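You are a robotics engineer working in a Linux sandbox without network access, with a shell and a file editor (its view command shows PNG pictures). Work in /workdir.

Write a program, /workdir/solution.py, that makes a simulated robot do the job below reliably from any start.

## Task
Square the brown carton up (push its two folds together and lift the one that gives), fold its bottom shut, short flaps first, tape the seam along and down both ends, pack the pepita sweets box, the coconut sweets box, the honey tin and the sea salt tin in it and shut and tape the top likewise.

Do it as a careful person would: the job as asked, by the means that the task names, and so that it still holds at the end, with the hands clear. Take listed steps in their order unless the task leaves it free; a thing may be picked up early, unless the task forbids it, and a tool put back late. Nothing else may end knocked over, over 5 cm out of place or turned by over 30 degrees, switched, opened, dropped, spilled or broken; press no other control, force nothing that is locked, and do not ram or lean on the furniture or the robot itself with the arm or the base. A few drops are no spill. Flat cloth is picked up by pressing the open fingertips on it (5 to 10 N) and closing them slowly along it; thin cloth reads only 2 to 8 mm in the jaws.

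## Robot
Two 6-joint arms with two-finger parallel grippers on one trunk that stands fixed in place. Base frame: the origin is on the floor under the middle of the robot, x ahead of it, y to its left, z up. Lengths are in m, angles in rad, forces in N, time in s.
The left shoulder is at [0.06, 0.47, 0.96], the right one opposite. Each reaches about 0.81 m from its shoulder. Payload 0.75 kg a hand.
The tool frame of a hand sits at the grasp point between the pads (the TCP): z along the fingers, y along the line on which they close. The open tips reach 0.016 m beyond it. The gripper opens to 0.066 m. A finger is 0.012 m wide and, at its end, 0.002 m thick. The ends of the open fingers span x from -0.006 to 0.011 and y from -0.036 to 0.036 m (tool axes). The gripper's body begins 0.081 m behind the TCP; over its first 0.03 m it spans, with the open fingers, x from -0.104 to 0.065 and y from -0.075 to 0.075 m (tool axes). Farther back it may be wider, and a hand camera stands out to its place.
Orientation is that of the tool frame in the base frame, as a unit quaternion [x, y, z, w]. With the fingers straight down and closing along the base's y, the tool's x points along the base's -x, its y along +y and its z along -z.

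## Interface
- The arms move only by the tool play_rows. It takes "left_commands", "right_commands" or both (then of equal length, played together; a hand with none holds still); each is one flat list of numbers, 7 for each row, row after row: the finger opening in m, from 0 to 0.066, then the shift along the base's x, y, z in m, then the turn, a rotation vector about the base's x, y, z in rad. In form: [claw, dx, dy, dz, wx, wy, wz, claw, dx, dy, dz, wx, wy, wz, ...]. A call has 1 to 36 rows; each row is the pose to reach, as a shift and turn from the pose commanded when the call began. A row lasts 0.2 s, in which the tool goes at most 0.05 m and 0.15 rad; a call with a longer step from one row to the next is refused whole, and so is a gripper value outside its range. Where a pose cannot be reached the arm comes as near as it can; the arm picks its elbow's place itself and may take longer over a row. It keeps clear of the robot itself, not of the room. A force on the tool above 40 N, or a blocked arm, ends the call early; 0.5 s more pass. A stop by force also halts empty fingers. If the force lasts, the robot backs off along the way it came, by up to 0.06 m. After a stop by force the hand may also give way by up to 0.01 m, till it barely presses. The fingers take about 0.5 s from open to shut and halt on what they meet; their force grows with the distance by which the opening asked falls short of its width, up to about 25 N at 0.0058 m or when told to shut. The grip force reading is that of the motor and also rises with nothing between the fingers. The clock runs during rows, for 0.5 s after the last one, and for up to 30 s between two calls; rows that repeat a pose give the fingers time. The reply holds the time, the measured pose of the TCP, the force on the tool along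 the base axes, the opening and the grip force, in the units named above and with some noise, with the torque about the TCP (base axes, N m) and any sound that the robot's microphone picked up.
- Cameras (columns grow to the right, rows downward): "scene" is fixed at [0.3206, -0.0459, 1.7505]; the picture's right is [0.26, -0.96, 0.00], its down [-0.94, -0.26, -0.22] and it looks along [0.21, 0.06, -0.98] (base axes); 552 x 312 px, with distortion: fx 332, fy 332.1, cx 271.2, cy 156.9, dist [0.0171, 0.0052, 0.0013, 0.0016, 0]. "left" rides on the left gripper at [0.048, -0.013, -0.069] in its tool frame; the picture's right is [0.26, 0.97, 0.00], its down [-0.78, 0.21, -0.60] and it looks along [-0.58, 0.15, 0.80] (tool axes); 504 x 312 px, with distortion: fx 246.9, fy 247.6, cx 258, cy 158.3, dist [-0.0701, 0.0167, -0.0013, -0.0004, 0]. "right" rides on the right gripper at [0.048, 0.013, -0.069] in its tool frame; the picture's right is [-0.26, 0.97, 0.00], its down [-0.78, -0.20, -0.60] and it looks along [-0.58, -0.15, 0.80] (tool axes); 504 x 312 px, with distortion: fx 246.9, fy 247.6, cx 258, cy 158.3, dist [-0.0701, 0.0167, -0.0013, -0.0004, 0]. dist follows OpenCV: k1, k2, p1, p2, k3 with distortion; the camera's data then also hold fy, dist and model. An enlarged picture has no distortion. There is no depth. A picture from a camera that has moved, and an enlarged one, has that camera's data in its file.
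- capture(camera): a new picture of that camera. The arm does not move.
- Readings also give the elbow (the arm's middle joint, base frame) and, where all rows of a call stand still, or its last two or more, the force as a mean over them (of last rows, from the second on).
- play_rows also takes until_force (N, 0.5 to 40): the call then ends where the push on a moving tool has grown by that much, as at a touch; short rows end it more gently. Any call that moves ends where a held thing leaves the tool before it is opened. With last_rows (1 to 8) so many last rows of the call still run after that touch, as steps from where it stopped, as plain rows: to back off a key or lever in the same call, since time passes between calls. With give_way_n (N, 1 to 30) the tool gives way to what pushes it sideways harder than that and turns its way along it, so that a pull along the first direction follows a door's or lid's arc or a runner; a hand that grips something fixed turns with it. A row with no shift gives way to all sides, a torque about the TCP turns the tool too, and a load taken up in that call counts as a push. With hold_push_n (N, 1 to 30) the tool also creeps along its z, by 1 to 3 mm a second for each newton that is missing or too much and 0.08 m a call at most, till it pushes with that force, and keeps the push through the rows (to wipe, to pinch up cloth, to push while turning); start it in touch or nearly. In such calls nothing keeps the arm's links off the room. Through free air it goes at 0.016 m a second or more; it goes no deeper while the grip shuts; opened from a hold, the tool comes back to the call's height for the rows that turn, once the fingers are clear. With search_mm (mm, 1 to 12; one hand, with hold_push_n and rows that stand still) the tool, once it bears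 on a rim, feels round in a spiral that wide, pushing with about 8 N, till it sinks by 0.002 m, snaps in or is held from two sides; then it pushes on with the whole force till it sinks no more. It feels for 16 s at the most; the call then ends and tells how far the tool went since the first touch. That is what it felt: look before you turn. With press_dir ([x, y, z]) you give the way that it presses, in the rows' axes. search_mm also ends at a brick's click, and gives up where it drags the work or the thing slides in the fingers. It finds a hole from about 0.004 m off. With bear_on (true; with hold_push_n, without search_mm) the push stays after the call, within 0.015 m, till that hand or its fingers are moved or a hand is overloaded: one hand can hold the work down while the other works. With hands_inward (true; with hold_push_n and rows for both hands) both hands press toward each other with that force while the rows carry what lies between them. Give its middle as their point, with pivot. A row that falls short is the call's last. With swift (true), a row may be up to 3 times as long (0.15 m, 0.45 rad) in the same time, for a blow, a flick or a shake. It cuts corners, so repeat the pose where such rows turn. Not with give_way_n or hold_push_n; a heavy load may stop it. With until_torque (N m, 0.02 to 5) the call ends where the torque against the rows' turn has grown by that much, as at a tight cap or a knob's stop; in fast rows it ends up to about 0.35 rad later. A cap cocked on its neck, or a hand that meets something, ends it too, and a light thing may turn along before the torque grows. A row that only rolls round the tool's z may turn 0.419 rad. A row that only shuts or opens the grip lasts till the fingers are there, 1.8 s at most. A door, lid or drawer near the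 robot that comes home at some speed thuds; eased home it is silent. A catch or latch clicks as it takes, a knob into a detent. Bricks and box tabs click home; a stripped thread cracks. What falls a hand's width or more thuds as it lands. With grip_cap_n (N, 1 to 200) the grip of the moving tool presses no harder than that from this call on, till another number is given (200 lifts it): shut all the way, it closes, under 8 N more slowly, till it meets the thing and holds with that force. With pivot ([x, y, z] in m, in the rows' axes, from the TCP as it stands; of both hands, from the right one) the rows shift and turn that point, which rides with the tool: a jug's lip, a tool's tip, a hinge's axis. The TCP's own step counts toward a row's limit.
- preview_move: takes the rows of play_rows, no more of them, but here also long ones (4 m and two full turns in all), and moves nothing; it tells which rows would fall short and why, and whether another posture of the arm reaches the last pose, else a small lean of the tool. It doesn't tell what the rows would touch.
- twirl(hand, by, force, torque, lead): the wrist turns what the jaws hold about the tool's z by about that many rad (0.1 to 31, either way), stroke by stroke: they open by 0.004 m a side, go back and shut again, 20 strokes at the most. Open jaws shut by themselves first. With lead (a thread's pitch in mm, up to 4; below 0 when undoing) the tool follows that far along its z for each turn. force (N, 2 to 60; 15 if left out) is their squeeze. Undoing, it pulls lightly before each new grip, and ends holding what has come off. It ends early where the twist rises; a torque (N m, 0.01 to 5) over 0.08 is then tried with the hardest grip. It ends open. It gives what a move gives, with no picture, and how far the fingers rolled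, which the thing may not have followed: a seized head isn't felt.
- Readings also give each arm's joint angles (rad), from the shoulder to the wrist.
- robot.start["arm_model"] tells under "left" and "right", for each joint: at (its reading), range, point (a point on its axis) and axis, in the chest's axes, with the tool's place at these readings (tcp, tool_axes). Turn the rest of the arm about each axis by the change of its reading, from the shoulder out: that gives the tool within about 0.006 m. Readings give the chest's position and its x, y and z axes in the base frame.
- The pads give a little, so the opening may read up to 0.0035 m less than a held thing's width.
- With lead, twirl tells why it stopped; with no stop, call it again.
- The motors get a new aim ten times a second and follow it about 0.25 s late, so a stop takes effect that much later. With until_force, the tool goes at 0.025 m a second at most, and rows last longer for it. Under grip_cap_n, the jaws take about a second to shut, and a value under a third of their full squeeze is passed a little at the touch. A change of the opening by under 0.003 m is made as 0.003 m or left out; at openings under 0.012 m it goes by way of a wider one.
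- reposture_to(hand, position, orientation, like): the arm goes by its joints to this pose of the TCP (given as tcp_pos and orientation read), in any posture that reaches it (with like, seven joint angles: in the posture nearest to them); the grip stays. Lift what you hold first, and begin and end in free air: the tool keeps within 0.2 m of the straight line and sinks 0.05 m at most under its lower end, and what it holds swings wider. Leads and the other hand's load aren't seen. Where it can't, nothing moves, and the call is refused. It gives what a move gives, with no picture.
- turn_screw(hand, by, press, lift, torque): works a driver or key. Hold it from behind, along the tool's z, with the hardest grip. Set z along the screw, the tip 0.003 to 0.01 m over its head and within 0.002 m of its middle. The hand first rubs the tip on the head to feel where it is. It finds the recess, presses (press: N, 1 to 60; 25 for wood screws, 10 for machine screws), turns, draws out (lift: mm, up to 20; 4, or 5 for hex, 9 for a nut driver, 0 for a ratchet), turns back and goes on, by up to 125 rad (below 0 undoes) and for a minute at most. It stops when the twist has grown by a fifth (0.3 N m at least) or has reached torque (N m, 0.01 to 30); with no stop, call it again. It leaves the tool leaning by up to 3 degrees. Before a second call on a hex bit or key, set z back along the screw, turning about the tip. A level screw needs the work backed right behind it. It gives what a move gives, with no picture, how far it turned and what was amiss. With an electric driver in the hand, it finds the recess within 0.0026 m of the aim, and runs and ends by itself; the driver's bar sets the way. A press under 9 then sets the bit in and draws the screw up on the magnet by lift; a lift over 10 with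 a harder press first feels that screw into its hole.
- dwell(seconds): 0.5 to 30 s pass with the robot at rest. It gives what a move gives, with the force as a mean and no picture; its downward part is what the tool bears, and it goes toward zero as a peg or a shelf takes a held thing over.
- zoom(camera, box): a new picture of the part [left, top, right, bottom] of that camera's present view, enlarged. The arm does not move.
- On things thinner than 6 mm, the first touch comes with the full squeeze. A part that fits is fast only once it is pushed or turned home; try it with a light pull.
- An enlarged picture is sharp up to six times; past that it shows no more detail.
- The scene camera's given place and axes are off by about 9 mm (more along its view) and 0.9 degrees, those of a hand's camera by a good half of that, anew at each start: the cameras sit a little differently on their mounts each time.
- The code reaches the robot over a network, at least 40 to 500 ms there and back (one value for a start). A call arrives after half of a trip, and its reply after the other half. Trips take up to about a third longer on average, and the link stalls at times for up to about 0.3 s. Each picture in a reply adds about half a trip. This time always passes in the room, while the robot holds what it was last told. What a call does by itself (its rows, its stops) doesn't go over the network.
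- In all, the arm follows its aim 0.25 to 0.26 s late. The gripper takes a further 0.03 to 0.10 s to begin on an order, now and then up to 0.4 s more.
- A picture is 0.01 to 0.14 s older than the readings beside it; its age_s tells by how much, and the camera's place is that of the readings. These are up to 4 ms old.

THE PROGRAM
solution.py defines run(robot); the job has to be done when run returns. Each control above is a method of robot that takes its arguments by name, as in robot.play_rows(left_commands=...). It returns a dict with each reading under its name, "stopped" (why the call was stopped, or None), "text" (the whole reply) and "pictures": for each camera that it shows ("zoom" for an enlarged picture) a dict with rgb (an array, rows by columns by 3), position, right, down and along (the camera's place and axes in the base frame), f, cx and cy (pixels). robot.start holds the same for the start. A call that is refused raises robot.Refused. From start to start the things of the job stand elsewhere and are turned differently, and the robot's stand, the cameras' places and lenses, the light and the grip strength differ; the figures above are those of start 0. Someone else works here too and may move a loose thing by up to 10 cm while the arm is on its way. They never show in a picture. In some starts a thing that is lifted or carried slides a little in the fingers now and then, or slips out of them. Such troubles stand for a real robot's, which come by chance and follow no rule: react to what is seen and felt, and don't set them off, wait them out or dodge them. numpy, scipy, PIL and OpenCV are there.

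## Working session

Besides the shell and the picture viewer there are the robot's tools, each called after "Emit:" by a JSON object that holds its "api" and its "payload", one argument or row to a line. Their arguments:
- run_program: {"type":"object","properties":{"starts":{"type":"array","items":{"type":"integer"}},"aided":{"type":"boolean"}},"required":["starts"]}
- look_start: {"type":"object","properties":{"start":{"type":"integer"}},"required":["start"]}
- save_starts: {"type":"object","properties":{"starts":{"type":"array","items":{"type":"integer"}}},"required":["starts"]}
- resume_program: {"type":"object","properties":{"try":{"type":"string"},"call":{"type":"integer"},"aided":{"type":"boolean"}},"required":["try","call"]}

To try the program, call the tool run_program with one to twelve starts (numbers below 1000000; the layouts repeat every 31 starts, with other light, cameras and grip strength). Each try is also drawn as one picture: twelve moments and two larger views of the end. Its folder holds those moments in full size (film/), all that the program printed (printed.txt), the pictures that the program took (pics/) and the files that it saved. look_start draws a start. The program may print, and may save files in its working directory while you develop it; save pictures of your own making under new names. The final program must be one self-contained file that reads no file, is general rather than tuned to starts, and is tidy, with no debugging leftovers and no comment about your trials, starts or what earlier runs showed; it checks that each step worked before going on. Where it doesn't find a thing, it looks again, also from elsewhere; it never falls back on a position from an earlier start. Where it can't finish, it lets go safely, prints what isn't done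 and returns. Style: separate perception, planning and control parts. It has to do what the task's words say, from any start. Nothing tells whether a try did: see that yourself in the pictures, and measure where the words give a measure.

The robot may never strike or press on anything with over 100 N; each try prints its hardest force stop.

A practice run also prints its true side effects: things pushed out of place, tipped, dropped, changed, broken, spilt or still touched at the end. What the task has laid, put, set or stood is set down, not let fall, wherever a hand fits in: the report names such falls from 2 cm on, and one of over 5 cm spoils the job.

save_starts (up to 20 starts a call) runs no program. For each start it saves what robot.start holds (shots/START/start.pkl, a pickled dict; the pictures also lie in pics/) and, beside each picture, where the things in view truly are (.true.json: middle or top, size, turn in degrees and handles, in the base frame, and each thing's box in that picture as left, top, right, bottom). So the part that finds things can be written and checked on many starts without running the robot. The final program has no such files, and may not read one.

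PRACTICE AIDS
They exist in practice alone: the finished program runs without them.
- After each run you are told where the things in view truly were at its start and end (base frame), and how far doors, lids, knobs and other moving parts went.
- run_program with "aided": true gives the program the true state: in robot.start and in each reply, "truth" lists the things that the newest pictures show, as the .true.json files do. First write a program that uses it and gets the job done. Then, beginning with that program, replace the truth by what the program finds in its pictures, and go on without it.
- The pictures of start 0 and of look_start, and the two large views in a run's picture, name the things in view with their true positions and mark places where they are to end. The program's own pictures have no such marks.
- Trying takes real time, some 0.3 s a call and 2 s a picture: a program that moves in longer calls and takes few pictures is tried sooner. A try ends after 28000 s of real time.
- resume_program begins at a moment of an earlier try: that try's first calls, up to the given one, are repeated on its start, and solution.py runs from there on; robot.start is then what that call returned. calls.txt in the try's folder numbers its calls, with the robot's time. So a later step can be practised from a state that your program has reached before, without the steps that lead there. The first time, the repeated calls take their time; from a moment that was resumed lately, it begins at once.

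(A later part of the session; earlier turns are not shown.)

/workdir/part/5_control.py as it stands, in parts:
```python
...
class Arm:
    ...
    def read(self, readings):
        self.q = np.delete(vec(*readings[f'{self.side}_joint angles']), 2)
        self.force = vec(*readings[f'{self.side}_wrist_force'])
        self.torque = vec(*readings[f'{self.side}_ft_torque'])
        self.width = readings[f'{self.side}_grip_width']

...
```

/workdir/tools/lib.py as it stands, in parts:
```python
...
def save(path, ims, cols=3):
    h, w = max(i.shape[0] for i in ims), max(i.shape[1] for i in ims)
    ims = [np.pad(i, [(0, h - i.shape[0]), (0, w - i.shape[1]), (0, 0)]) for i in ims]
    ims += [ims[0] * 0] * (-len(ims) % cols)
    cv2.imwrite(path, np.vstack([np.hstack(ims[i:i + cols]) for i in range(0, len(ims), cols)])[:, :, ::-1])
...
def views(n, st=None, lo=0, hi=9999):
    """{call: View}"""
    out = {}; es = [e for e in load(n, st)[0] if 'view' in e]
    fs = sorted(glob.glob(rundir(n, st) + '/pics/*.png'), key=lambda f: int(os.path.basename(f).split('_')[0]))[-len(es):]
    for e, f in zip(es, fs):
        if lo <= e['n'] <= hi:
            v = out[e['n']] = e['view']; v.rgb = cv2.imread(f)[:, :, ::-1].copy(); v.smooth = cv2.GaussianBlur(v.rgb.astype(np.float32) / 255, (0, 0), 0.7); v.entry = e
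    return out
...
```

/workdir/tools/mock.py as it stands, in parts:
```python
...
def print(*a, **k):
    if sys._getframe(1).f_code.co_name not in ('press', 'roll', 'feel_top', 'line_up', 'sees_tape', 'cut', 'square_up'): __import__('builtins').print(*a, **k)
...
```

Emit:
{"api": "run_program", "payload": {
  "starts": [1,3,18,14],
  "aided": true
}}

```text
start 1: the program ran to its end; ended at 1308 s after 873 calls; force stops 0; side effects: none; picture: runs/078_start1/film.png
truly, at the start (base frame, m): pepita sweets box middle [0.575, 0.15, 0.753], turned 71.0 degrees; brown carton inside top [0.457, -0.188, 0.803], turned -75.0 degrees; coconut sweets box middle [0.695, 0.226, 0.758], turned 79.0 degrees; honey tin middle [0.667, 0.125, 0.759], turned 75.0 degrees; sea salt tin middle [0.603, 0.252, 0.759], turned 75.0 degrees; brown carton front bottom flap middle [0.416, -0.199, 0.732], turned to 0.0 degrees (shut 90.0, open 0.0); brown carton left bottom flap middle [0.412, -0.169, 0.738], turned to 0.0 degrees (shut 90.0, open 0.0); brown carton back bottom flap middle [0.453, -0.334, 0.741], turned to 0.0 degrees (shut 90.0, open 0.0); brown carton left wall middle [0.492, -0.147, 0.738], turned to 2.0 degrees (shut 90.0, open 0.0); brown carton back wall middle [0.536, -0.312, 0.741], turned to 178.0 degrees (shut 90.0, open 0.0); brown carton left top flap middle [0.571, -0.126, 0.738], turned to 0.0 degrees (shut 90.0, open 0.0); brown carton front top flap middle [0.583, -0.154, 0.732], turned to 0.0 degrees (shut 90.0, open 0.0); brown carton back top flap middle [0.619, -0.289, 0.741], turned to 0.0 degrees (shut 90.0, open 0.0); red tape gun middle [0.562, -0.568, 0.759], turned 11.0 degrees
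truly, at the end (base frame, m): brown carton middle [0.451, -0.001, 0.851], turned -174.0 degrees; pepita sweets box middle [0.575, 0.15, 0.753], turned 71.0 degrees; brown carton inside top [0.459, -0.073, 0.896], turned -174.0 degrees; coconut sweets box middle [0.695, 0.226, 0.758], turned 79.0 degrees; honey tin middle [0.667, 0.125, 0.759], turned 75.0 degrees; sea salt tin middle [0.603, 0.252, 0.759], turned 75.0 degrees; brown carton back bottom flap middle [0.465, -0.109, 0.902], turned to 90.3 degrees (shut 90.0, open 0.0); brown carton back wall middle [0.469, -0.144, 0.851], turned to 89.3 degrees (shut 90.0, open 0.0); brown carton right bottom flap middle [0.394, -0.08, 0.898], turned to 90.0 degrees (shut 90.0, open 0.0); brown carton right wall middle [0.359, -0.084, 0.851], turned to 90.7 degrees (shut 90.0, open 0.0)
truly, parts that move: brown carton front bottom flap turns from 90 (shut) to 0 (open) degrees: 0 at the start, 0 to 90.3 on the way, 90 at the end; brown carton left bottom flap turns from 90 (shut) to 0 (open) degrees: 0 at the start, -0.2 to 93.4 on the way, 90 at the end; brown carton back bottom flap turns from 90 (shut) to 0 (open) degrees: 0 at the start, 0 to 90.3 on the way, 90.3 at the end; brown carton left wall turns from 90 (shut) to 0 (open) degrees: 2 at the start, 2 to 135 on the way, 90.7 at the end; brown carton back wall turns from 90 (shut) to 0 (open) degrees: 178 at the start, 45 to 178 on the way, 89.3 at the end; brown carton left top flap turns from 90 (shut) to 0 (open) degrees: 0 at the start, 0 to 0 on the way, 0 at the end; brown carton front top flap turns from 90 (shut) to 0 (open) degrees: 0 at the start, -1.4 to 3.1 on the way, 1.1 at the end; brown carton back top flap turns from 90 (shut) to 0 (open) degrees: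 0 at the start, -1.1 to 2 on the way, -0.4 at the end
Not done: shut and tape its bottom; turn it over;

start 3: the program ran to its end; ended at 1497 s after 1136 calls; force stops 0; side effects: none; picture: runs/078_start3/film.png
truly, at the start (base frame, m): brown carton middle [0.478, -0.071, 0.732], turned -83.0 degrees; pepita sweets box middle [0.519, 0.236, 0.753], turned 77.0 degrees; brown carton inside top [0.434, -0.077, 0.803], turned -83.0 degrees; coconut sweets box middle [0.63, 0.325, 0.758], turned 85.0 degrees; honey tin middle [0.614, 0.221, 0.759], turned 81.0 degrees; sea salt tin middle [0.535, 0.339, 0.759], turned 81.0 degrees; brown carton front bottom flap middle [0.392, -0.082, 0.732], turned to 0.0 degrees (shut 90.0, open 0.0); brown carton back bottom flap middle [0.409, -0.221, 0.741], turned to 0.0 degrees (shut 90.0, open 0.0); brown carton left bottom flap middle [0.392, -0.052, 0.738], turned to 0.0 degrees (shut 90.0, open 0.0); brown carton back wall middle [0.495, -0.21, 0.741], turned to 178.0 degrees (shut 90.0, open 0.0); brown carton left wall middle [0.474, -0.041, 0.738], turned to 2.0 degrees (shut 90.0, open 0.0); brown carton left top flap middle [0.556, -0.031, 0.738], turned to 0.0 degrees (shut 90.0, open 0.0); brown carton front top flap middle [0.564, -0.061, 0.732], turned to 0.0 degrees (shut 90.0, open 0.0); brown carton back top flap middle [0.581, -0.2, 0.741], turned to 0.0 degrees (shut 90.0, open 0.0); parts board middle [0.574, 0.278, 0.734], turned 81.0 degrees; red tape gun middle [0.572, -0.459, 0.759], turned 6.0 degrees
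truly, at the end (base frame, m): brown carton middle [0.5, -0.024, 0.782], turned -11.0 degrees; red tape gun middle [0.572, -0.467, 0.759], turned 6.0 degrees; brown carton back top flap middle [0.485, -0.131, 0.833], turned to 90.3 degrees (shut 90.0, open 0.0)
truly, parts that move: brown carton front bottom flap turns from 90 (shut) to 0 (open) degrees: 0 at the start, -3 to 90.5 on the way, 90 at the end; brown carton back bottom flap turns from 90 (shut) to 0 (open) degrees: 0 at the start, -0.9 to 90.4 on the way, 90 at the end; brown carton left bottom flap turns from 90 (shut) to 0 (open) degrees: 0 at the start, -0.2 to 96.2 on the way, 89.7 at the end; brown carton back wall turns from 90 (shut) to 0 (open) degrees: 178 at the start, 45 to 178 on the way, 92.6 at the end; brown carton left wall turns from 90 (shut) to 0 (open) degrees: 2 at the start, 2 to 135 on the way, 87.4 at the end; brown carton left top flap turns from 90 (shut) to 0 (open) degrees: 0 at the start, 0 to 146.4 on the way, 90 at the end; brown carton front top flap turns from 90 (shut) to 0 (open) degrees: 0 at the start, 0 to 90.3 on the way, 90.3 at the end; brown carton back top flap turns from 90 (shut) to 0 (open) degrees: 0 at the start, -4.1 to 90.3 on the way, 90.3 at the end
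The carton is packed and taped shut.

start 18: the program ran to its end; ended at 1290 s after 877 calls; force stops 0; side effects: none; picture: runs/078_start18/film.png
truly, at the start (base frame, m): brown carton middle [0.355, -0.24, 0.732], turned -83.0 degrees; pepita sweets box middle [0.383, 0.02, 0.753], turned 141.0 degrees; brown carton inside top [0.311, -0.246, 0.803], turned -83.0 degrees; coconut sweets box middle [0.352, 0.158, 0.758], turned 149.0 degrees; honey tin middle [0.438, 0.098, 0.759], turned 145.0 degrees; sea salt tin middle [0.297, 0.08, 0.759], turned 145.0 degrees; parts board middle [0.369, 0.087, 0.734], turned 145.0 degrees; brown carton left wall middle [0.351, -0.21, 0.738], turned to 2.0 degrees (shut 90.0, open 0.0); brown carton left bottom flap middle [0.269, -0.221, 0.738], turned to 0.0 degrees (shut 90.0, open 0.0); brown carton left top flap middle [0.433, -0.2, 0.738], turned to 0.0 degrees (shut 90.0, open 0.0); brown carton front bottom flap middle [0.269, -0.251, 0.732], turned to 0.0 degrees (shut 90.0, open 0.0); brown carton front top flap middle [0.44, -0.229, 0.732], turned to 0.0 degrees (shut 90.0, open 0.0); brown carton back wall middle [0.373, -0.379, 0.741], turned to 178.0 degrees (shut 90.0, open 0.0); brown carton back bottom flap middle [0.287, -0.39, 0.741], turned to 0.0 degrees (shut 90.0, open 0.0); brown carton back top flap middle [0.458, -0.368, 0.741], turned to 0.0 degrees (shut 90.0, open 0.0); carton leaflet middle [0.708, -0.204, 0.863], turned -82.0 degrees
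truly, at the end (base frame, m): brown carton middle [0.434, -0.083, 0.851], turned 173.0 degrees; pepita sweets box middle [0.383, 0.02, 0.753], turned 141.0 degrees; brown carton inside top [0.425, -0.154, 0.896], turned 173.0 degrees; coconut sweets box middle [0.352, 0.158, 0.758], turned 149.0 degrees; honey tin middle [0.438, 0.098, 0.759], turned 145.0 degrees; sea salt tin middle [0.297, 0.08, 0.759], turned 145.0 degrees; brown carton back bottom flap middle [0.416, -0.189, 0.902], turned to 90.3 degrees (shut 90.0, open 0.0); brown carton back wall middle [0.412, -0.225, 0.851], turned to 92.2 degrees (shut 90.0, open 0.0); brown carton right bottom flap middle [0.357, -0.147, 0.898], turned to 90.0 degrees (shut 90.0, open 0.0); brown carton left bottom flap middle [0.489, -0.161, 0.898], turned to 90.0 degrees (shut 90.0, open 0.0); brown carton right wall middle [0.322, -0.141, 0.851], turned to 87.8 degrees (shut 90.0, open 0.0); brown carton front bottom flap middle [0.43, -0.118, 0.902], turned to 90.1 degrees (shut 90.0, open 0.0); brown carton back top flap middle [0.412, -0.224, 0.765], turned to 0.7 degrees (shut 90.0, open 0.0); brown carton left wall middle [0.524, -0.166, 0.851], turned to 87.8 degrees (shut 90.0, open 0.0)
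truly, parts that move: brown carton left wall turns from 90 (shut) to 0 (open) degrees: 2 at the start, 2 to 135 on the way, 87.8 at the end; brown carton left bottom flap turns from 90 (shut) to 0 (open) degrees: 0 at the start, 0 to 96 on the way, 90 at the end; brown carton left top flap turns from 90 (shut) to 0 (open) degrees: 0 at the start, 0 to 0 on the way, 0 at the end; brown carton front bottom flap turns from 90 (shut) to 0 (open) degrees: 0 at the start, -0.8 to 90.3 on the way, 90.1 at the end; brown carton front top flap turns from 90 (shut) to 0 (open) degrees: 0 at the start, -0.9 to 3.8 on the way, 1.5 at the end; brown carton back wall turns from 90 (shut) to 0 (open) degrees: 178 at the start, 45 to 178 on the way, 92.2 at the end; brown carton back bottom flap turns from 90 (shut) to 0 (open) degrees: 0 at the start, -1.2 to 90.4 on the way, 90.3 at the end; brown carton back top flap turns from 90 (shut) to 0 (open) degrees: 0 at the start, -0.9 to 3.4 on the way, 0.7 at the end
Not done: shut and tape its bottom; turn it over;

start 14: the program ran to its end; ended at 1442 s after 854 calls; force stops 0; side effects: none; picture: runs/078_start14/film.png
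truly, at the start (base frame, m): pepita sweets box middle [0.507, 0.2, 0.753], turned 28.0 degrees; brown carton inside top [0.453, -0.173, 0.803], turned -74.0 degrees; coconut sweets box middle [0.647, 0.173, 0.758], turned 36.0 degrees; honey tin middle [0.557, 0.118, 0.759], turned 32.0 degrees; sea salt tin middle [0.596, 0.255, 0.759], turned 32.0 degrees; brown carton left bottom flap middle [0.408, -0.154, 0.738], turned to 0.0 degrees (shut 90.0, open 0.0); brown carton front bottom flap middle [0.413, -0.184, 0.732], turned to 0.0 degrees (shut 90.0, open 0.0); brown carton left wall middle [0.487, -0.131, 0.738], turned to 2.0 degrees (shut 90.0, open 0.0); brown carton back bottom flap middle [0.452, -0.319, 0.741], turned to 0.0 degrees (shut 90.0, open 0.0); brown carton back wall middle [0.535, -0.294, 0.741], turned to 178.0 degrees (shut 90.0, open 0.0); brown carton left top flap middle [0.566, -0.108, 0.738], turned to 0.0 degrees (shut 90.0, open 0.0); brown carton front top flap middle [0.578, -0.136, 0.732], turned to 0.0 degrees (shut 90.0, open 0.0); brown carton back top flap middle [0.618, -0.27, 0.741], turned to 0.0 degrees (shut 90.0, open 0.0)
truly, at the end (base frame, m): brown carton middle [0.496, -0.018, 0.851], turned 178.0 degrees; pepita sweets box middle [0.507, 0.2, 0.753], turned 28.0 degrees; brown carton inside top [0.493, -0.089, 0.896], turned 178.0 degrees; coconut sweets box middle [0.647, 0.173, 0.758], turned 36.0 degrees; honey tin middle [0.557, 0.118, 0.759], turned 32.0 degrees; sea salt tin middle [0.596, 0.255, 0.759], turned 32.0 degrees; brown carton back bottom flap middle [0.485, -0.125, 0.902], turned to 90.2 degrees (shut 90.0, open 0.0); brown carton back wall middle [0.484, -0.161, 0.851], turned to 92.7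 degrees (shut 90.0, open 0.0); brown carton right bottom flap middle [0.423, -0.088, 0.898], turned to 90.2 degrees (shut 90.0, open 0.0); brown carton right wall middle [0.388, -0.085, 0.851], turned to 87.3 degrees (shut 90.0, open 0.0)
truly, parts that move: brown carton left bottom flap turns from 90 (shut) to 0 (open) degrees: 0 at the start, -0.2 to 95.5 on the way, 89.9 at the end; brown carton front bottom flap turns from 90 (shut) to 0 (open) degrees: 0 at the start, 0 to 90.3 on the way, 90.2 at the end; brown carton left wall turns from 90 (shut) to 0 (open) degrees: 2 at the start, 2 to 135 on the way, 87.3 at the end; brown carton back bottom flap turns from 90 (shut) to 0 (open) degrees: 0 at the start, 0 to 90.4 on the way, 90.2 at the end; brown carton back wall turns from 90 (shut) to 0 (open) degrees: 178 at the start, 45 to 178 on the way, 92.7 at the end; brown carton left top flap turns from 90 (shut) to 0 (open) degrees: 0 at the start, 0 to 0 on the way, 0 at the end; brown carton front top flap turns from 90 (shut) to 0 (open) degrees: 0 at the start, -0.2 to 2.9 on the way, 2 at the end; brown carton back top flap turns from 90 (shut) to 0 (open) degrees: 0 at the start, -0.2 to 2.3 on the way, 0.7 at the end
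Not done: turn it over; move it to be packed; pack
```

```bash
cd /workdir; for s in 1 18 14; do echo "=== $s"; cut -c1-420 runs/078_start$s/out.txt; done
```

```text
=== 1
83 t140 find the thi car [-2 -2  0] tap [-6 -4  0] pep [ 0 -1 -1] coc [ 2 -3 -2] hon [ 1 -3  0] sea [ 1 -3  0] table 0.733 0.370
97 t171 make room car [-2 -2  0] tap [-10 -10  -2] pep [ 0 -1 -1] coc [ 2 -3 -2] hon [ 1 -3  0] sea [ 1 -3  0] table 0.733 0.370
seat [0.8, -1.8] seat [1.6, -0.2] seat [1.3, 0.0] 125 30 0.3407 0.0112 LW=30 [2 2 0] [2 0 0] [ 5 -7  1] [ 2 -1  0]
136 t239 square the c carton [ 0.496 -0.179  0.807] yaw 105.2 sk 0 fl [0 0 0 0] | true [ 0.5   -0.177  0.732] -75.0 LW=86
153 up LW=82 [ 1 -1  0] [-2  1  2] [-1 -3  2] [0 0 1]
155 t279 stand it up carton [ 0.485 -0.1    0.853] yaw -6.0 sk 0 fl [0 0 0 0] | true [ 0.5   -0.021  0.851] 179.0 LW=82
187 t318 creased carton [ 0.473 -0.096  0.853] yaw -1.5 sk 1 fl [47  0  0  0] | true [ 0.479 -0.023  0.851] 179.0 LBF=44 LW=89
209 t351 creased carton [ 0.473 -0.092  0.853] yaw -1.4 sk 2 fl [45  0 45  1] | true [ 0.48  -0.018  0.851] 179.0 LBF=44 LW=87 RBF=45
221 nipped 0.0183 LBF=44 LW=88 RBF=146 [0 0 0] [0 2 2] [0 1 0] [-2  4  2]
230 t383 nipped carton [ 0.471 -0.084  0.853] yaw -0.4 sk 1 fl [44  0 87  1] | true [ 0.475 -0.01   0.851] -180.0 LBF=44 LW=88 RBF=88
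266 locked LBF=93 LW=88 [-1  2  6] [0 0 3] [-2 -1  3] [ 2 -1  0]
286 held FBF=89 LW=88 [ 0  0 12] [1 1 3] [ 0 -1  0] [-2  1 -2]
[sw6.5 -1 5 2.0] [sw16.1 -3 -7 -1.0] 5.4/6 5.5/8 [sw22.0 -2 -6 -0.7] 5.8/11 5.9/11 6.1/12 [sw24.1 -6 -3 0.5] 5.3/16r 5.4/16r | [sw18.5 -5 2 2.0] 9.6/6r 8.3/9r 8.6/9r | 9.5/9r 8.5/9r 8.5/9r 8.9/9r | [sw17.6 -5 4 2.4] 0.3/-16 390 SETBACK the roller does not bear on the carton attempt:1912>seal:2267>tape_seam:2177>lay_tape:2204>roll>press
bare 2 413 SETBACK the tape has gaps attempt:1912>seal:2267>tape_seam:2192
Setback: the tape has gaps
429 held  [ 0 -1 12] [-1 -1  2] [1 1 0] [0 0 2]
[sw3.8 -0 3 1.5] [sw4.1 -0 4 1.6] 5.7/3r 5.5/4r 6.2/6r | [sw16.1 -2 -9 -1.3] 9.6/2 9.3/3 [sw13.2 -2 -5 -0.7] 9.1/1 11.2/4 9.4/4 [sw12.0 -2 -4 -0.6] 10.1/2 9.9/4 | 9.6/5 8.8/5S [sw8.1 -1 1 0.5] 9.8/2 9.2/4 9.0/4 [sw9.3 -1 0 0.4] 9.6/2 10.2/4 9.5/4 [sw17.4 -4 -10 -1.5] 10.4/3 11.0/5 | [sw4.7 -2 3 1.5] 5.2/0 6.4/-4 [sw12.8 -7 -13 -2.2] 6.3/0 7.0/-2 | 6.5/-3 6.2/-4 5.9/-4 off 
bare 2 587 SETBACK the tape has gaps attempt:1912>seal:2267>tape_seam:2192
Setback: the tape has gaps
607 locked  [-2  3  7] [-1  0  3] [0 0 0] [1 0 0]
626 held  [ 0  2 13] [ 0 -1  3] [ 0 -1 -1] [ 0  0 -3]
638 SETBACK the carton is not as it should be attempt:1912>seal:2265>hold_flaps:2161>find_carton:1980>find_carton
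Setback: the carton is not as it should be
658 locked  [-2  2  7] [-1  1  2] [ 0  0 -1] [2 0 1]
677 held  [ 1  0 13] [1 0 2] [ 0 -1 -1] [-1  0 -2]
[sw0.4 -1 -4 -2.4] [sw1.4 -1 -2 -1.8] 5.0/0 5.7/2r 5.1/3r | [sw1.2 -0 -3 -2.1] 8.9/1r 8.9/3r 8.7/3r | 728 REFUSED reposture_to it found no way there; nothing moved attempt:1912>seal:2267>tape_seam:2177>lay_tape:2201>begin:2064>approach:1935>go>travel>swing
728 SETBACK refused: it found no way there; nothing moved attempt:1912>seal:2267>tape_seam:2177>lay_tape:2201>begin:2064>approach:1935>go>travel>swing
bare 2 752 SETBACK the tape has gaps attempt:1912>seal:2267>tape_seam:2192
Setback: the tape has gaps
769 held  [ 0  2 13] [1 0 2] [-2  1  0] [2 0 1]
[sw0.2 -1 1 0.5] [sw1.3 -2 1 0.5] 5.8/4 6.2/5r 6.3/6r | [sw13.2 -1 1 0.7] 9.0/2r 9.3/4 [sw17.6 -9 0 2.7] 9.9/8 9.0/12 9.4/15 [sw23.9 -7 -4 0.5] 9.9/6 10.5/10 | 841 REFUSED reposture_to it found no way there; nothing moved attempt:1912>seal:2267>tape_seam:2177>lay_tape:2201>begin:2064>approach:1935>go>travel>swing
841 SETBACK refused: it found no way there; nothing moved attempt:1912>seal:2267>tape_seam:2177>lay_tape:2201>begin:2064>approach:1935>go>travel>swing
bare 2 865 SETBACK the tape has gaps attempt:1912>seal:2267>tape_seam:2192
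Setback: the tape has gaps
Not done: shut and tape its bottom; turn it over; move it to be packed; pack the honey tin; pack the sea salt tin; pack the coconut sweets box; pack the pepita sweets box; shut and tape its top; put the tape gun back
calls 873 t 1308.1
=== 18
83 t131 find the thi car [ 9 -1  1] tap [9 0 0] pep [6 0 0] coc [4 0 1] hon [5 1 0] sea [ 5 -1  0] table 0.730 0.185
98 t163 make room car [ 9 -1  1] tap [  2 -16  -6] pep [6 0 0] coc [4 0 1] hon [5 1 0] sea [ 5 -1  0] table 0.730 0.185
seat [-0.3, 0.3] 122 30 0.3424 0.0114 LW=30 [-1  7  1] [-1  0  1] [ 3 -9  1] [ 1 -3  0]
133 t226 square the c carton [ 0.42  -0.18   0.804] yaw 102.0 sk 0 fl [0 0 0 0] | true [ 0.409 -0.182  0.732] -76.0 LW=85 LTA=42 STA=77 TTA=117
153 up LW=84 [1 0 0] [ 1 -3 -1] [2 1 0] [0 0 0]
155 t275 stand it up carton [ 0.44  -0.16   0.851] yaw -6.0 sk 0 fl [0 0 0 0] | true [ 0.448 -0.089  0.851] 174.0 LW=84 LTA=42 STA=77 TTA=117
183 t310 creased carton [ 0.431 -0.163  0.851] yaw -6.5 sk 2 fl [47  0 -1 -1] | true [ 0.435 -0.092  0.851] 173.0 LBF=46 LW=88 LTA=42 STA=77 TTA=117
209 t339 creased carton [ 0.43  -0.159  0.851] yaw -8.1 sk 4 fl [47  0 42 -1] | true [ 0.437 -0.088  0.851] 171.0 LBF=46 LW=86 LTA=42 RBF=41 STA=77 TTA=117
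224 nipped 0.0183 LBF=46 LW=88 RBF=148 [0 0 0] [ 2  3 -1] [0 0 1] [-1  3  3]
233 t375 nipped carton [ 0.428 -0.152  0.851] yaw -6.8 sk 2 fl [47  1 86 -1] | true [ 0.432 -0.082  0.851] 173.0 LBF=46 LW=87 LTA=42 RBF=89 STA=77 TTA=117
266 locked LBF=96 LW=88 [0 2 7] [1 0 3] [ 0 -2  2] [ 2  0 -1]
283 held FBF=89 LW=88 [ 1  0 12] [ 1 -1  2] [ 0  0 -1] [-2  2 -2]
[sw4.9 -2 -0 -0.0] [sw5.1 -3 -0 0.1] 5.2/9 5.4/10r 5.8/11r | [sw6.5 -2 4 1.1] 9.3/3r 9.2/4r 10.4/7r | 10.7/8 8.4/8r 8.6/8r 9.6/8r | [sw6.3 -2 4 1.1] 5.2/-6 6.2/-8r | 5.6/-8 5.4/-10S off 
bare 1 391 SETBACK the tape has gaps attempt:1912>seal:2267>tape_seam:2192
Setback: the tape has gaps
409 locked LW=88 [-1  4  7] [-1  0  2] [ 0 -1  0] [-2  2  1]
428 held LW=88 [ 0  0 12] [0 1 3] [ 0  0 -1] [ 0  1 -1]
[sw4.3 -3 2 0.7] [sw4.7 -4 1 0.5] 4.7/11 5.0/12r 5.7/13r | [sw5.9 -3 5 1.4] 9.5/5r 8.3/6r 11.1/10r | 9.3/10 8.9/10r 9.1/10r 9.7/10r | [sw5.9 -3 6 1.6] 4.9/-5r 5.3/-5 [sw1.7 -8 2 1.0] 6.2/-1 6.3/-2r | 5.6/-2r 5.6/-3S off 
bare 1 539 SETBACK the tape has gaps attempt:1912>seal:2267>tape_seam:2192
Setback: the tape has gaps
559 locked KTF=3 LW=88 [-2  4  7] [-2  0  2] [-1 -1  0] [0 1 0]
576 held KTF=3 LW=88 [-1  3 14] [2 0 1] [-1 -1 -2] [ 0  0 -2]
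[sw4.1 -3 1 0.3] [sw4.1 -4 1 0.5] 5.1/11 5.1/12r 6.0/13r | [sw6.0 -2 6 1.6] 8.7/2r 8.4/5r 8.4/6r | 9.2/6 9.1/7r 9.5/7r -0.3/16r 644 SETBACK the roller does not bear on the carton attempt:1912>seal:2267>tape_seam:2177>lay_tape:2202>roll>press
bare 1 667 SETBACK the tape has gaps attempt:1912>seal:2267>tape_seam:2192
Setback: the tape has gaps
687 locked LW=88 [0 2 6] [1 0 3] [0 0 0] [-2  0 -2]
702 held LW=88 [-2  3 14] [-1  0  1] [ 0  0 -1] [-2  1 -2]
[sw21.0 -5 -8 -0.7] [sw23.9 -6 -6 -0.5] 5.0/15 5.1/15 [sw-78.2 -5 -44 12.8] 742 SETBACK the tape gun has caught on something attempt:1912>seal:2267>tape_seam:2177>lay_tape:2197>roll>press>move
bare 1 765 SETBACK the tape has gaps attempt:1912>seal:2267>tape_seam:2192
Setback: the tape has gaps
784 locked KTF=3 LW=88 [-2  4  7] [-3  0  2] [0 0 0] [-2  1  0]
802 held KTF=3 LW=88 [-1  1 14] [1 1 1] [ 0  0 -2] [ 1  0 -2]
[sw20.1 -5 -9 -1.0] [sw24.3 -6 -6 -0.3] 5.1/15 5.0/16 846 SETBACK the tape gun is not to be seen in the hand attempt:1912>seal:2267>tape_seam:2177>lay_tape:2197>roll>line_up>give>sighted>handle_rays
bare 1 869 SETBACK the tape has gaps attempt:1912>seal:2267>tape_seam:2192
Setback: the tape has gaps
Not done: shut and tape its bottom; turn it over; move it to be packed; pack the honey tin; pack the sea salt tin; pack the coconut sweets box; pack the pepita sweets box; shut and tape its top; put the tape gun back
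calls 877 t 1289.8
=== 14
83 t155 find the thi car [ 3 -2  0] tap [ 1 -2  0] pep [ 5 -2 -1] coc [ 5 -1 -1] hon [ 5 -1  0] sea [ 6 -2  0] table 0.732 0.380
100 t193 make room car [ 3 -2  0] tap [ 1 -3 -1] pep [ 5 -2 -1] coc [ 5 -1 -1] hon [ 5 -1  0] sea [ 6 -2  0] table 0.732 0.380
seat [0.3, -0.2] 126 30 0.3402 0.0109 LW=30 [-2  5 -1] [ 0  0 -1] [ 5 -6  0] [ 1  0 -1]
137 t264 square the c carton [ 0.498 -0.162  0.806] yaw 106.8 sk 0 fl [0 0 0 0] | true [ 0.497 -0.167  0.732] -73.0 LW=92
157 up LW=84 [ 0  0 -1] [-2  0  1] [-2 -2  2] [-1  1  2]
159 t310 stand it up carton [ 0.5   -0.1    0.853] yaw -6.0 sk 0 fl [0 0 0 0] | true [ 0.5   -0.011  0.851] -177.0 LW=84
189 t350 moved carton [ 0.501 -0.103  0.853] yaw -5.1 sk 5 fl [ 1 -1  1  2] | true [ 0.509 -0.029  0.851] 175.0 LW=86
212 t387 creased carton [ 0.492 -0.104  0.853] yaw -5.7 sk 0 fl [46  1  2  1] | true [ 0.495 -0.031  0.851] 174.0 LBF=46
234 t421 creased carton [ 0.493 -0.101  0.853] yaw -5.2 sk 3 fl [46  0 44  1] | true [ 0.499 -0.027  0.851] 175.0 LBF=46 LW=87 RBF=44
244 SETBACK stopped in row 1 (right hand): the held thing left the tool; the commanded pose is now the measured one attempt:1912>seal:2262>fold_short_flaps:2124>nip_near_flap:2107>grip
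246 nipped 0.0164 LBF=45 LW=88 RBF=152 [ 0 -1  0] [-1  1  2] [ 0  1 -1] [1 1 2]
256 t459 nipped carton [ 0.495 -0.094  0.853] yaw -2.6 sk 2 fl [46  1 88  1] | true [ 0.497 -0.021  0.851] 178.0 LBF=45 LW=88
297 locked LBF=93 LW=87 [ 1 -1  5] [1 1 3] [1 0 2] [-5  3  1]
317 held FBF=89 LW=87 [ 1  0 12] [1 0 2] [ 0  0 -1] [-3  2 -4]
[sw5.3 -2 3 1.2] [sw6.6 -2 3 1.0] 5.2/11r 5.2/11 [sw9.4 -0 8 2.6] 5.7/10 5.8/12r 6.0/14r | [sw15.8 -1 -4 0.4] 8.6/1 9.5/4 [sw17.9 -2 -8 0.3] 9.7/1 9.9/3 9.0/5 [sw17.7 -0 -2 0.6] 10.0/1 9.7/3 | 8.5/3 8.8/3S [sw15.5 1 -2 0.6] 10.0/3 9.9/3 9.3/3 [sw10.1 2 6 2.0] 10.0/3r 9.7/3 10.0/4 [sw8.2 -0 7 2.2] 10.2/3r 10.3/4r | [sw9.4 -1 9 2.9] 5.6/-2Srr 5.7/-3r | 4.8/-3 5.2/-5S off 
bare 11 479 SETBACK the tape has gaps attempt:1912>seal:2267>tape_seam:2192
Setback: the tape has gaps
497 held LW=87 [ 0 -1 14] [-2 -1  1] [-1  0  1] [ 0  1 -1]
[sw6.4 -1 4 1.3] [sw6.3 -0 4 1.3] 5.0/1r 5.1/3r 5.2/5r | [sw8.0 -0 7 2.0] 8.4/2r 8.6/4r 9.2/5r | 8.3/5 8.7/6r 9.9/6 [sw6.7 -1 7 1.7] 9.0/4r 8.8/6rr 9.7/7r | [sw6.3 -0 7 1.9] 5.3/-7 5.9/-8 [sw6.6 -8 -1 0.4] 6.2/0 6.2/0 | 6.5/-1 4.8/-2S off 
bare 0 628 SETBACK the tape has gaps attempt:1912>seal:2267>tape_seam:2192
Setback: the tape has gaps
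646 held LW=87 [ 0  1 13] [-2 -1  1] [0 0 0] [-1 -1  2]
[sw5.6 -2 2 1.2] [sw5.6 -1 3 1.2] 5.0/3r 5.2/5r 5.6/6r | [sw7.5 -0 6 2.0] 9.1/2r 9.3/4r 8.6/5r | 9.3/5 8.2/5r 8.4/6rr 9.1/6r | [sw7.7 -0 6 1.8] 5.3/-5r 5.5/-6r | 5.5/-6r 4.7/-8S off 
bare 0 758 t1246 shut and tap carton [ 0.494 -0.091  0.853] yaw -2.5 sk 3 fl [83 76 85 89] | true [ 0.496 -0.018  0.851] 178.0 LW=87
confirm carton [-0.146 -0.512] [152.202 643.   ]
769 SETBACK the carton has been moved attempt:1912>turn_over:2227>confirm
Setback: the carton has been moved
confirm carton [-0.148 -0.546] [151.753 643.   ]
788 SETBACK the carton has been moved attempt:1912>turn_over:2227>confirm
Setback: the carton has been moved
confirm carton [-0.199 -0.505] [151.645 643.   ]
805 SETBACK the carton has been moved attempt:1912>turn_over:2227>confirm
Setback: the carton has been moved
confirm carton [-0.198 -0.554] [151.162 643.   ]
824 SETBACK the carton has been moved attempt:1912>turn_over:2227>confirm
Setback: the carton has been moved
confirm carton [-0.16 -0.51] [151.808 643.   ]
842 SETBACK the carton has been moved attempt:1912>turn_over:2227>confirm
Setback: the carton has been moved
Not done: turn it over; move it to be packed; pack the honey tin; pack the sea salt tin; pack the coconut sweets box; pack the pepita sweets box; shut and tape its top; put the tape gun back
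calls 854 t 1442.2
```

```bash
cd /workdir; cat tools/guntrace.py | cut -c1-260; python3 tools/guntrace.py 78/1 296 392 | cut -c1-170
```

```text
#!/usr/bin/env python3
"""guntrace RUN/START LO HI: true roller place in the true carton frame"""
exec(open('/workdir/tools/lib.py').read())
from scipy.optimize import least_squares
log = load(*map(int, sys.argv[1].split('/')))[0]; lo, hi = map(int, sys.argv[2:4]); T = {}; C0=None; last=None
for e in log:
    now = {t['name'].replace('brown carton ', ''): t for t in e.get('truth', [])}; T.update(now)
    if not lo <= e['n'] <= hi or 'view' in e or 'red tape gun' not in now: continue
    c, g = T['brown carton'], T['red tape gun']
    lw = T['left wall']['now']
    C = upright(*c['centre'], c['yaw']); C = upright(*place_of(C @ shift(y=.072 if abs(c['yaw'])>90 else -.072)), wrapped(c['yaw'], 180))
    C0 = C if C0 is None else C0
    goal, hand, push, o = e['arms']['right']
    G0 = hand @ inverse(ON_HANDLE)
    def G(v): return at(vec(*g['centre']) - place_of(G0)) @ G0 @ about_y(v[0]) @ about_z(v[1])
    v = least_squares(lambda v: moved(G(v), [(-.0935, -.018, 0)])[0] - g['handles'][0], [0, 0]).x
    r = place_of(inverse(C) @ G(v) @ ROLLER) - HALF_HIGH * Z
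    m = place_of(inverse(C) @ G0 @ ROLLER) - HALF_HIGH * Z
    ax = (inverse(C) @ G(v))[:3, 0]
    w = e['where'].split('>'); w = [x.split(':')[0] for x in w]
    row = '%d %-8s roller %s pitch %.0f sw %.0f tl %.0f cart %s %d f%s %s %s' % (e['n'], w[-2][:8], (r * 1e3).round().astype(int), np.degrees(np.arctan2(-ax[2], ax[0])), *v, (place_of(C - C0) * 1e3).round().astype(int), c.get('tilt', 0), np.round(e['right_wris
    print(' '.join(row.replace('[ ', '[').split()))
296 grasp roller [238 -608 -143] pitch 0 sw 0 tl -0 cart [0 0 0] 90 f[-1 1 0]
297 grasp roller [238 -608 -143] pitch 0 sw -0 tl -0 cart [0 0 0] 90 f[-2 0 1]
298 grasp roller [238 -608 -142] pitch -0 sw -0 tl -0 cart [0 0 0] 90 f[-2 1 1]
299 grasp roller [238 -608 -142] pitch -0 sw 0 tl -0 cart [0 0 0] 90 f[2 0 -1]
302 grasp roller [238 -608 -142] pitch -0 sw 0 tl -0 cart [0 0 0] 90 f[0 1 1]
303 grasp roller [238 -608 -143] pitch 0 sw 0 tl -0 cart [0 0 0] 90 f[-2 1 1]
304 grasp roller [238 -606 -143] pitch 0 sw 0 tl 0 cart [0 0 0] 90 f[-4 1 3]
306 tape_sea roller [ 87 -629 -143] pitch 0 sw 0 tl 0 cart [0 0 0] 90 f[2 -1 -3]
307 bear_gun roller [ 75 -649 -158] pitch 72 sw 2 tl -1 cart [0 0 0] 90 f[-3 2 0]
308 bear_gun roller [ 26 -165 23] pitch 77 sw 6 tl -2 cart [0 0 0] 90 f[-2 0 -4]
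309 bear_gun roller [ 22 -137 32] pitch 77 sw 5 tl -2 cart [0 0 0] 90 f[-2 -2 -5]
310 fly roller [55 16 34] pitch 74 sw 6 tl -1 cart [0 -1 0] 90 f[-3 -2 -5]
312 fly roller [56 -5 33] pitch 74 sw 5 tl -2 cart [0 -1 0] 90 f[1 1 -5]
313 fly roller [124 -3 36] pitch 57 sw 6 tl -2 cart [0 -1 0] 90 f[-3 -1 -5]
314 fly roller [127 -3 -15] pitch 69 sw 6 tl -2 cart [0 -1 0] 90 f[-4 -3 -4]
315 fly roller [123 -3 -49] pitch 81 sw 5 tl -2 cart [0 -1 0] 90 f[-5 -2 -4]
316 fly roller [117 -5 -61] pitch 82 sw 5 tl -2 cart [0 -1 0] 90 f[7 2 -5]
318 fly roller [125 -37 -61] pitch 80 sw 6 tl -1 cart [0 -1 0] 90 f[3 3 -4]
319 press roller [110 -22 -58] pitch 80 sw 7 tl -1 cart [0 0 0] 90 f[9 2 -4]
320 press roller [113 -33 -59] pitch 80 sw 7 tl 0 cart [0 0 0] 90 f[8 2 -5]
321 press roller [113 -33 -60] pitch 81 sw 8 tl 3 cart [0 0 0] 90 f[6 1 -4]
322 press roller [111 -30 -41] pitch 77 sw 8 tl 2 cart [0 0 0] 90 f[8 1 -5]
323 press roller [112 -30 -41] pitch 77 sw 9 tl 3 cart [0 0 0] 90 f[9 1 -5]
324 fly roller [133 -27 -35] pitch 74 sw 10 tl -0 cart [0 0 0] 90 f[-4 -2 -5]
325 fly roller [135 -24 -62] pitch 78 sw 10 tl -0 cart [0 0 0] 90 f[-5 -2 -4]
327 fly roller [133 -43 -54] pitch 79 sw 10 tl 0 cart [0 0 0] 90 f[-2 -1 -5]
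328 press roller [111 -29 -72] pitch 80 sw 10 tl -0 cart [0 -1 0] 90 f[8 2 -4]
329 press roller [111 -41 -62] pitch 81 sw 10 tl 0 cart [0 -1 0] 90 f[8 2 -5]
330 press roller [110 -40 -60] pitch 82 sw 11 tl 2 cart [0 -1 0] 90 f[4 0 -7]
331 press roller [111 -39 -54] pitch 82 sw 11 tl 3 cart [0 -1 0] 90 f[3 -2 -6]
332 press roller [112 -38 -56] pitch 82 sw 11 tl 4 cart [0 -1 0] 90 f[6 -1 -3]
333 press roller [111 -35 -59] pitch 83 sw 12 tl 6 cart [0 -1 0] 90 f[4 -1 -3]
334 press roller [110 -33 -49] pitch 78 sw 12 tl 6 cart [0 -1 0] 90 f[11 2 -5]
335 press roller [111 -35 -43] pitch 78 sw 12 tl 6 cart [0 -1 0] 90 f[8 1 -6]
336 press roller [110 -34 -24] pitch 71 sw 12 tl 6 cart [0 -1 0] 90 f[9 1 -6]
337 press roller [110 -33 -24] pitch 71 sw 13 tl 7 cart [0 -1 0] 90 f[7 1 -6]
338 fly roller [132 -4 -17] pitch 67 sw 21 tl -1 cart [0 -1 0] 90 f[-4 -2 -4]
339 fly roller [133 -6 -43] pitch 75 sw 21 tl -1 cart [0 -1 0] 90 f[-4 -3 -4]
341 fly roller [146 -11 -51] pitch 72 sw 21 tl -1 cart [0 -1 0] 90 f[5 3 -4]
342 press roller [116 8 -45] pitch 73 sw 21 tl -1 cart [0 0 0] 90 f[5 2 -5]
343 press roller [111 -7 -42] pitch 76 sw 22 tl -1 cart [0 0 0] 90 f[7 2 -5]
344 press roller [112 -9 -43] pitch 76 sw 22 tl 1 cart [0 0 0] 90 f[8 2 -5] rip
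345 press roller [112 -8 -41] pitch 77 sw 23 tl 2 cart [0 0 0] 90 f[3 -2 -6]
346 press roller [112 -9 -40] pitch 78 sw 22 tl 4 cart [0 0 0] 90 f[4 0 -5]
347 press roller [113 -5 -40] pitch 78 sw 23 tl 5 cart [0 0 0] 90 f[4 -2 -4]
348 press roller [112 -6 -36] pitch 72 sw 23 tl 4 cart [0 0 0] 90 f[10 1 -4]
349 press roller [114 -3 -29] pitch 71 sw 23 tl 5 cart [0 0 0] 90 f[8 0 -6] rip
350 press roller [110 -3 -28] pitch 72 sw 23 tl 4 cart [0 0 0] 90 f[6 0 -6]
351 press roller [112 0 -27] pitch 71 sw 23 tl 4 cart [0 0 0] 90 f[6 1 -6]
352 press roller [114 -3 -27] pitch 70 sw 23 tl 5 cart [0 0 0] 90 f[7 0 -6]
353 press roller [111 -2 -26] pitch 71 sw 24 tl 4 cart [0 0 0] 90 f[7 2 -7]
354 fly roller [155 -4 -11] pitch 60 sw 24 tl 0 cart [0 0 0] 90 f[-3 0 -4] snap
355 fly roller [152 -3 30] pitch 45 sw 24 tl -0 cart [0 0 0] 90 f[2 2 -3]
356 fly roller [110 -3 35] pitch 38 sw 24 tl 0 cart [0 0 0] 90 f[2 1 -5]
357 fly roller [107 -4 31] pitch 39 sw 24 tl -1 cart [0 0 0] 90 f[0 0 -3]
359 fly roller [100 21 28] pitch 39 sw 25 tl 0 cart [0 0 0] 90 f[-3 -1 -5]
360 press roller [102 17 12] pitch 40 sw 25 tl -0 cart [0 0 0] 90 f[0 1 0]
361 press roller [105 16 12] pitch 40 sw 25 tl 1 cart [0 0 0] 90 f[5 0 0] rip
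362 press roller [106 14 7] pitch 42 sw 25 tl 1 cart [-7 0 0] 90 f[7 2 -2]
363 press roller [106 14 8] pitch 42 sw 26 tl 1 cart [-8 0 0] 90 f[7 1 -1]
364 press roller [75 26 14] pitch 41 sw 23 tl 2 cart [-19 -4 0] 90 f[3 2 1] rip
365 press roller [74 24 13] pitch 43 sw 23 tl 2 cart [-19 -4 0] 90 f[-1 0 1]
366 press roller [76 23 14] pitch 43 sw 23 tl 3 cart [-19 -4 0] 90 f[-2 -1 4]
367 press roller [49 16 13] pitch 44 sw 23 tl 2 cart [-19 -4 0] 90 f[3 1 2] rip
368 lay_tape roller [48 16 13] pitch 44 sw 23 tl 2 cart [-19 -3 0] 90 f[2 1 2]
369 go roller [49 16 14] pitch 44 sw 23 tl 2 cart [-19 -3 0] 90 f[2 2 4]
370 begin roller [49 16 14] pitch 44 sw 23 tl 2 cart [-19 -3 0] 90 f[2 2 4]
371 begin roller [49 16 14] pitch 44 sw 23 tl 2 cart [-19 -3 0] 90 f[3 0 2]
372 begin roller [50 16 14] pitch 43 sw 23 tl 3 cart [-19 -3 0] 90 f[1 1 3]
373 lay_tape roller [50 16 14] pitch 43 sw 23 tl 3 cart [-19 -3 0] 90 f[2 0 2]
374 press roller [45 17 14] pitch 42 sw 23 tl 2 cart [-19 -2 0] 90 f[2 1 2] rip
375 press roller [45 15 14] pitch 42 sw 23 tl 2 cart [-19 -2 0] 90 f[2 0 3]
376 press roller [9 20 14] pitch 42 sw 23 tl 2 cart [-19 -2 0] 90 f[1 1 3] rip
377 press roller [-25 22 14] pitch 42 sw 23 tl 2 cart [-19 -2 0] 90 f[2 1 3] rip
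378 press roller [-58 22 14] pitch 42 sw 23 tl 2 cart [-19 -2 0] 90 f[2 2 4] rip
379 fly roller [-56 24 21] pitch 39 sw 24 tl -2 cart [-19 -2 0] 90 f[1 1 -5]
380 fly roller [-93 23 19] pitch 33 sw 24 tl -2 cart [-19 -2 0] 90 f[1 3 -5]
381 fly roller [-87 29 14] pitch 29 sw 25 tl -1 cart [-19 -2 0] 90 f[0 -1 1]
382 fly roller [-79 31 14] pitch 27 sw 25 tl 0 cart [-19 -2 0] 90 f[-2 -1 3]
384 fly roller [-76 32 14] pitch 26 sw 25 tl 1 cart [-19 -2 0] 90 f[-1 0 4]
385 press roller [-57 24 14] pitch 26 sw 24 tl 1 cart [-19 -2 0] 90 f[-2 -1 1]
386 press roller [-53 21 12] pitch 26 sw 24 tl -0 cart [-19 -2 0] 90 f[1 -1 -4]
387 press roller [-46 18 19] pitch 22 sw 24 tl -1 cart [-19 -2 0] 90 f[0 0 -6]
388 press roller [-43 18 31] pitch 19 sw 25 tl -1 cart [-19 -2 0] 90 f[1 0 -6]
389 press roller [-37 19 46] pitch 16 sw 25 tl -1 cart [-19 -2 0] 90 f[0 0 -6]
390 press roller [-37 20 47] pitch 16 sw 25 tl -1 cart [-19 -2 0] 90 f[0 0 -6]
391 bear_gun roller [-45 29 147] pitch 16 sw 25 tl -1 cart [-19 -2 0] 90 f[1 0 -6] snap
392 tape_sea roller [-44 27 148] pitch 16 sw 25 tl -1 cart [-20 0 0] 90 f[1 0 -6]
```

```bash
cd /workdir; sed -n '/^GUN_HALF_THICK/,/^BOARD_HEIGHT/p' part/2_shapes.py; cat tools/lib.py | cut -c1-250
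```

```text
GUN_HALF_THICK, ROLLER_RADIUS = 0.029, 0.012
ROLLER = shift(0.1415, -0.0505)
TAPE_GUN = [(cylinder(0.036, 0.02, 0.026, 'red'), shift(0.038, 0.0095)),
            (block(0.0645, 0.0115, -0.0115, 0.0115, 'red'), shift(-0.0875, -0.018)),
            (cylinder(ROLLER_RADIUS, -0.026, 0.026, 'black'), ROLLER),
            (cylinder(0.053, -0.024, 0.024, 'tape'), shift(0.038, 0.0095))]

IN_FINGERS = shift(-0.045, -0.018)


def given_way(swivel, tilt, *slide):
    """How the tape gun's pose changes as it gives in the fingers."""
    return IN_FINGERS @ shift(*slide) @ about_y(swivel) @ about_z(tilt) @ inverse(IN_FINGERS)


def handle_rays(view, gun):
    """Rays from the holding hand's camera past the tape gun's handle: two on each side and one at its front end."""
    red, green, _ = np.log(view.smooth + 0.04).transpose(2, 0, 1)
    u, v = view.pixels(place_of(gun @ IN_FINGERS @ shift(-0.008, 0, 0.012))).astype(int)
    redness = (red - green) / max(np.median((red - green)[v - 25:v + 25, u - 10:u + 10]), 0.4)
    _, labels = cv2.connectedComponents(cv2.morphologyEx(np.uint8(redness > 0.65), cv2.MORPH_OPEN, np.ones((9, 9))))
    handle, rows, rays = labels == (labels[v, u] or -1), np.arange(3, 105), []
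    if not handle[rows].any(1).all():
        raise Setback('the tape gun is not to be seen in the hand')
    steps = length(cv2.Sobel(view.smooth ** 0.5, -1, 1, 0))
    steps = np.sqrt(np.maximum(steps - cv2.blur(steps, (9, 1)), 0))
    for way in (-1, 1):        # the sheen on a side hides its colour, so its edge is sought farther out
        x, y = view.slopes([(np.flatnonzero(handle[row])[-(way > 0)], row) for row in rows]).T
        outward = np.array(list(itertools.product(np.arange(-6, 20, 0.4), repeat=2))) * way / view.focal[0]
        lines = np.polyval(theilslopes(x, y)[:2], y) + np.linspace(*outward.T, len(y)).T
        lines = np.stack(np.broadcast_arrays(lines, y, 1), -1) @ view.pose[:3, :3].T
        rays.extend(lines[sampled(steps, view.pixels(view.eye + lines)).mean(1).argmax(), (10, -10), :])
    spine = moved(gun @ IN_FINGERS, np.outer(np.linspace(0.008, 0.036, 120), X) + 0.012 * Z)
    profile = sampled(cv2.GaussianBlur(redness, (9, 5), 0), view.pixels(spine[None]))[0]
    return unit(np.array([*rays, spine[np.gradient(profile).argmin()] - view.eye]))


class GunWatch:
    """Tells from the holding hand's pictures how the tape gun has given in the fingers since it was grasped."""

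    EDGES = np.array([X, X, X, X, Y])

    def __init__(self, view, gun):
        eye, rays = self.sighted(view, gun)
        self.points = eye + rays * (0.01 - eye[2]) / rays[:, 2:]

    @staticmethod
    def sighted(view, gun):
        return moved(inverse(gun), [view.eye])[0], handle_rays(view, gun) @ gun[:3, :3]

    def give(self, view, gun):
        """The numbers for given_way, where `gun` is the pose that it would have without any."""
        def misfit(values):
            change = given_way(*values)
            across = unit(np.cross(self.EDGES @ change[:3, :3].T, rays))
            gaps = ((moved(change, self.points) - eye) * across).sum(1)
            return np.r_[gaps / (0.0002, 0.0002, 0.0003, 0.0003, 0.0003), values / (10, 3, 0.003, 0.001, 0.001)]

        eye, rays = self.sighted(view, gun)
        return least_squares(misfit, np.zeros(5), x_scale='jac').x


BOARD_HEIGHT = 0.008
import glob, json, pickle, os, sys, time
for _f in sorted(glob.glob('/workdir/part/*.py')):
    exec(compile(open(_f).read(), _f, 'exec'))
np.set_printoptions(precision=4, suppress=True, linewidth=200)
def rundir(n, st=None): return glob.glob('/workdir/runs/%03d_%s' % (n, '*' if st is None else 'start%d' % st))[0]
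def save(path, ims, cols=3):
    h, w = max(i.shape[0] for i in ims), max(i.shape[1] for i in ims)
    ims = [np.pad(i, [(0, h - i.shape[0]), (0, w - i.shape[1]), (0, 0)]) for i in ims]
    ims += [ims[0] * 0] * (-len(ims) % cols)
    cv2.imwrite(path, np.vstack([np.hstack(ims[i:i + cols]) for i in range(0, len(ims), cols)])[:, :, ::-1])
def overlay(view, shape, im=None, k=1):
    im = cv2.resize(view.rgb, None, fx=k, fy=k, interpolation=cv2.INTER_CUBIC) if im is None else im
    used, _, ev = edge_evidence(shape, view, 0.006)
    P = np.vstack([moved(p, s.edges[:, 0]) for s, p in shape])[used]
    for (u, v), e in zip((view.pixels(P) + 0.5) * k - 0.5, ev[:, 25:36].max(1, initial=0)):
        cv2.circle(im, (int(u * 16), int(v * 16)), 12, (0, 255, 255) if e > 0.25 else (255, 0, 255), -1, cv2.LINE_AA, 4)
    return im
import io, zlib
class _U(pickle.Unpickler):
    def persistent_load(self, k): return globals().get(k)
def thaw(b): return _U(io.BytesIO(zlib.decompress(b))).load()
def load(n, st=None): return thaw(open(rundir(n, st) + '/log.bin', 'rb').read())
def views(n, st=None, lo=0, hi=9999):
    """{call: View}"""
    out = {}; es = [e for e in load(n, st)[0] if 'view' in e]
    fs = sorted(glob.glob(rundir(n, st) + '/pics/*.png'), key=lambda f: int(os.path.basename(f).split('_')[0]))[-len(es):]
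    for e, f in zip(es, fs):
        if lo <= e['n'] <= hi:
            v = out[e['n']] = e['view']; v.rgb = cv2.imread(f)[:, :, ::-1].copy(); v.smooth = cv2.GaussianBlur(v.rgb.astype(np.float32) / 255, (0, 0), 0.7); v.entry = e
    return out
def job_at(n, st, call=None):
    marks = load(n, st)[1]; return thaw(marks[call or max(marks)])[0]
```

```bash
cd /workdir; cat > /tmp/v.py <<'E'
exec(open('/workdir/tools/lib.py').read())
V=views(78,1,304,360); print(list(V))
ims=[v.rgb for v in V.values()]
V=views(78,14,330,400); print(list(V))
ims+=[v.rgb for v in list(V.values())[:6]]
save('/tmp/a.png',ims[:12],3)
E
python3 /tmp/v.py; ls runs/078_start1/film
```

```text
[305, 311, 317, 326, 340, 358]
[331, 332, 336, 342, 348, 359, 375, 384, 395]
00_0s.png
01_36s.png
02_87s.png
03_134s.png
04_209s.png
05_330s.png
06_454s.png
07_695s.png
08_812s.png
09_955s.png
10_1176s.png
11_1308s.png
```

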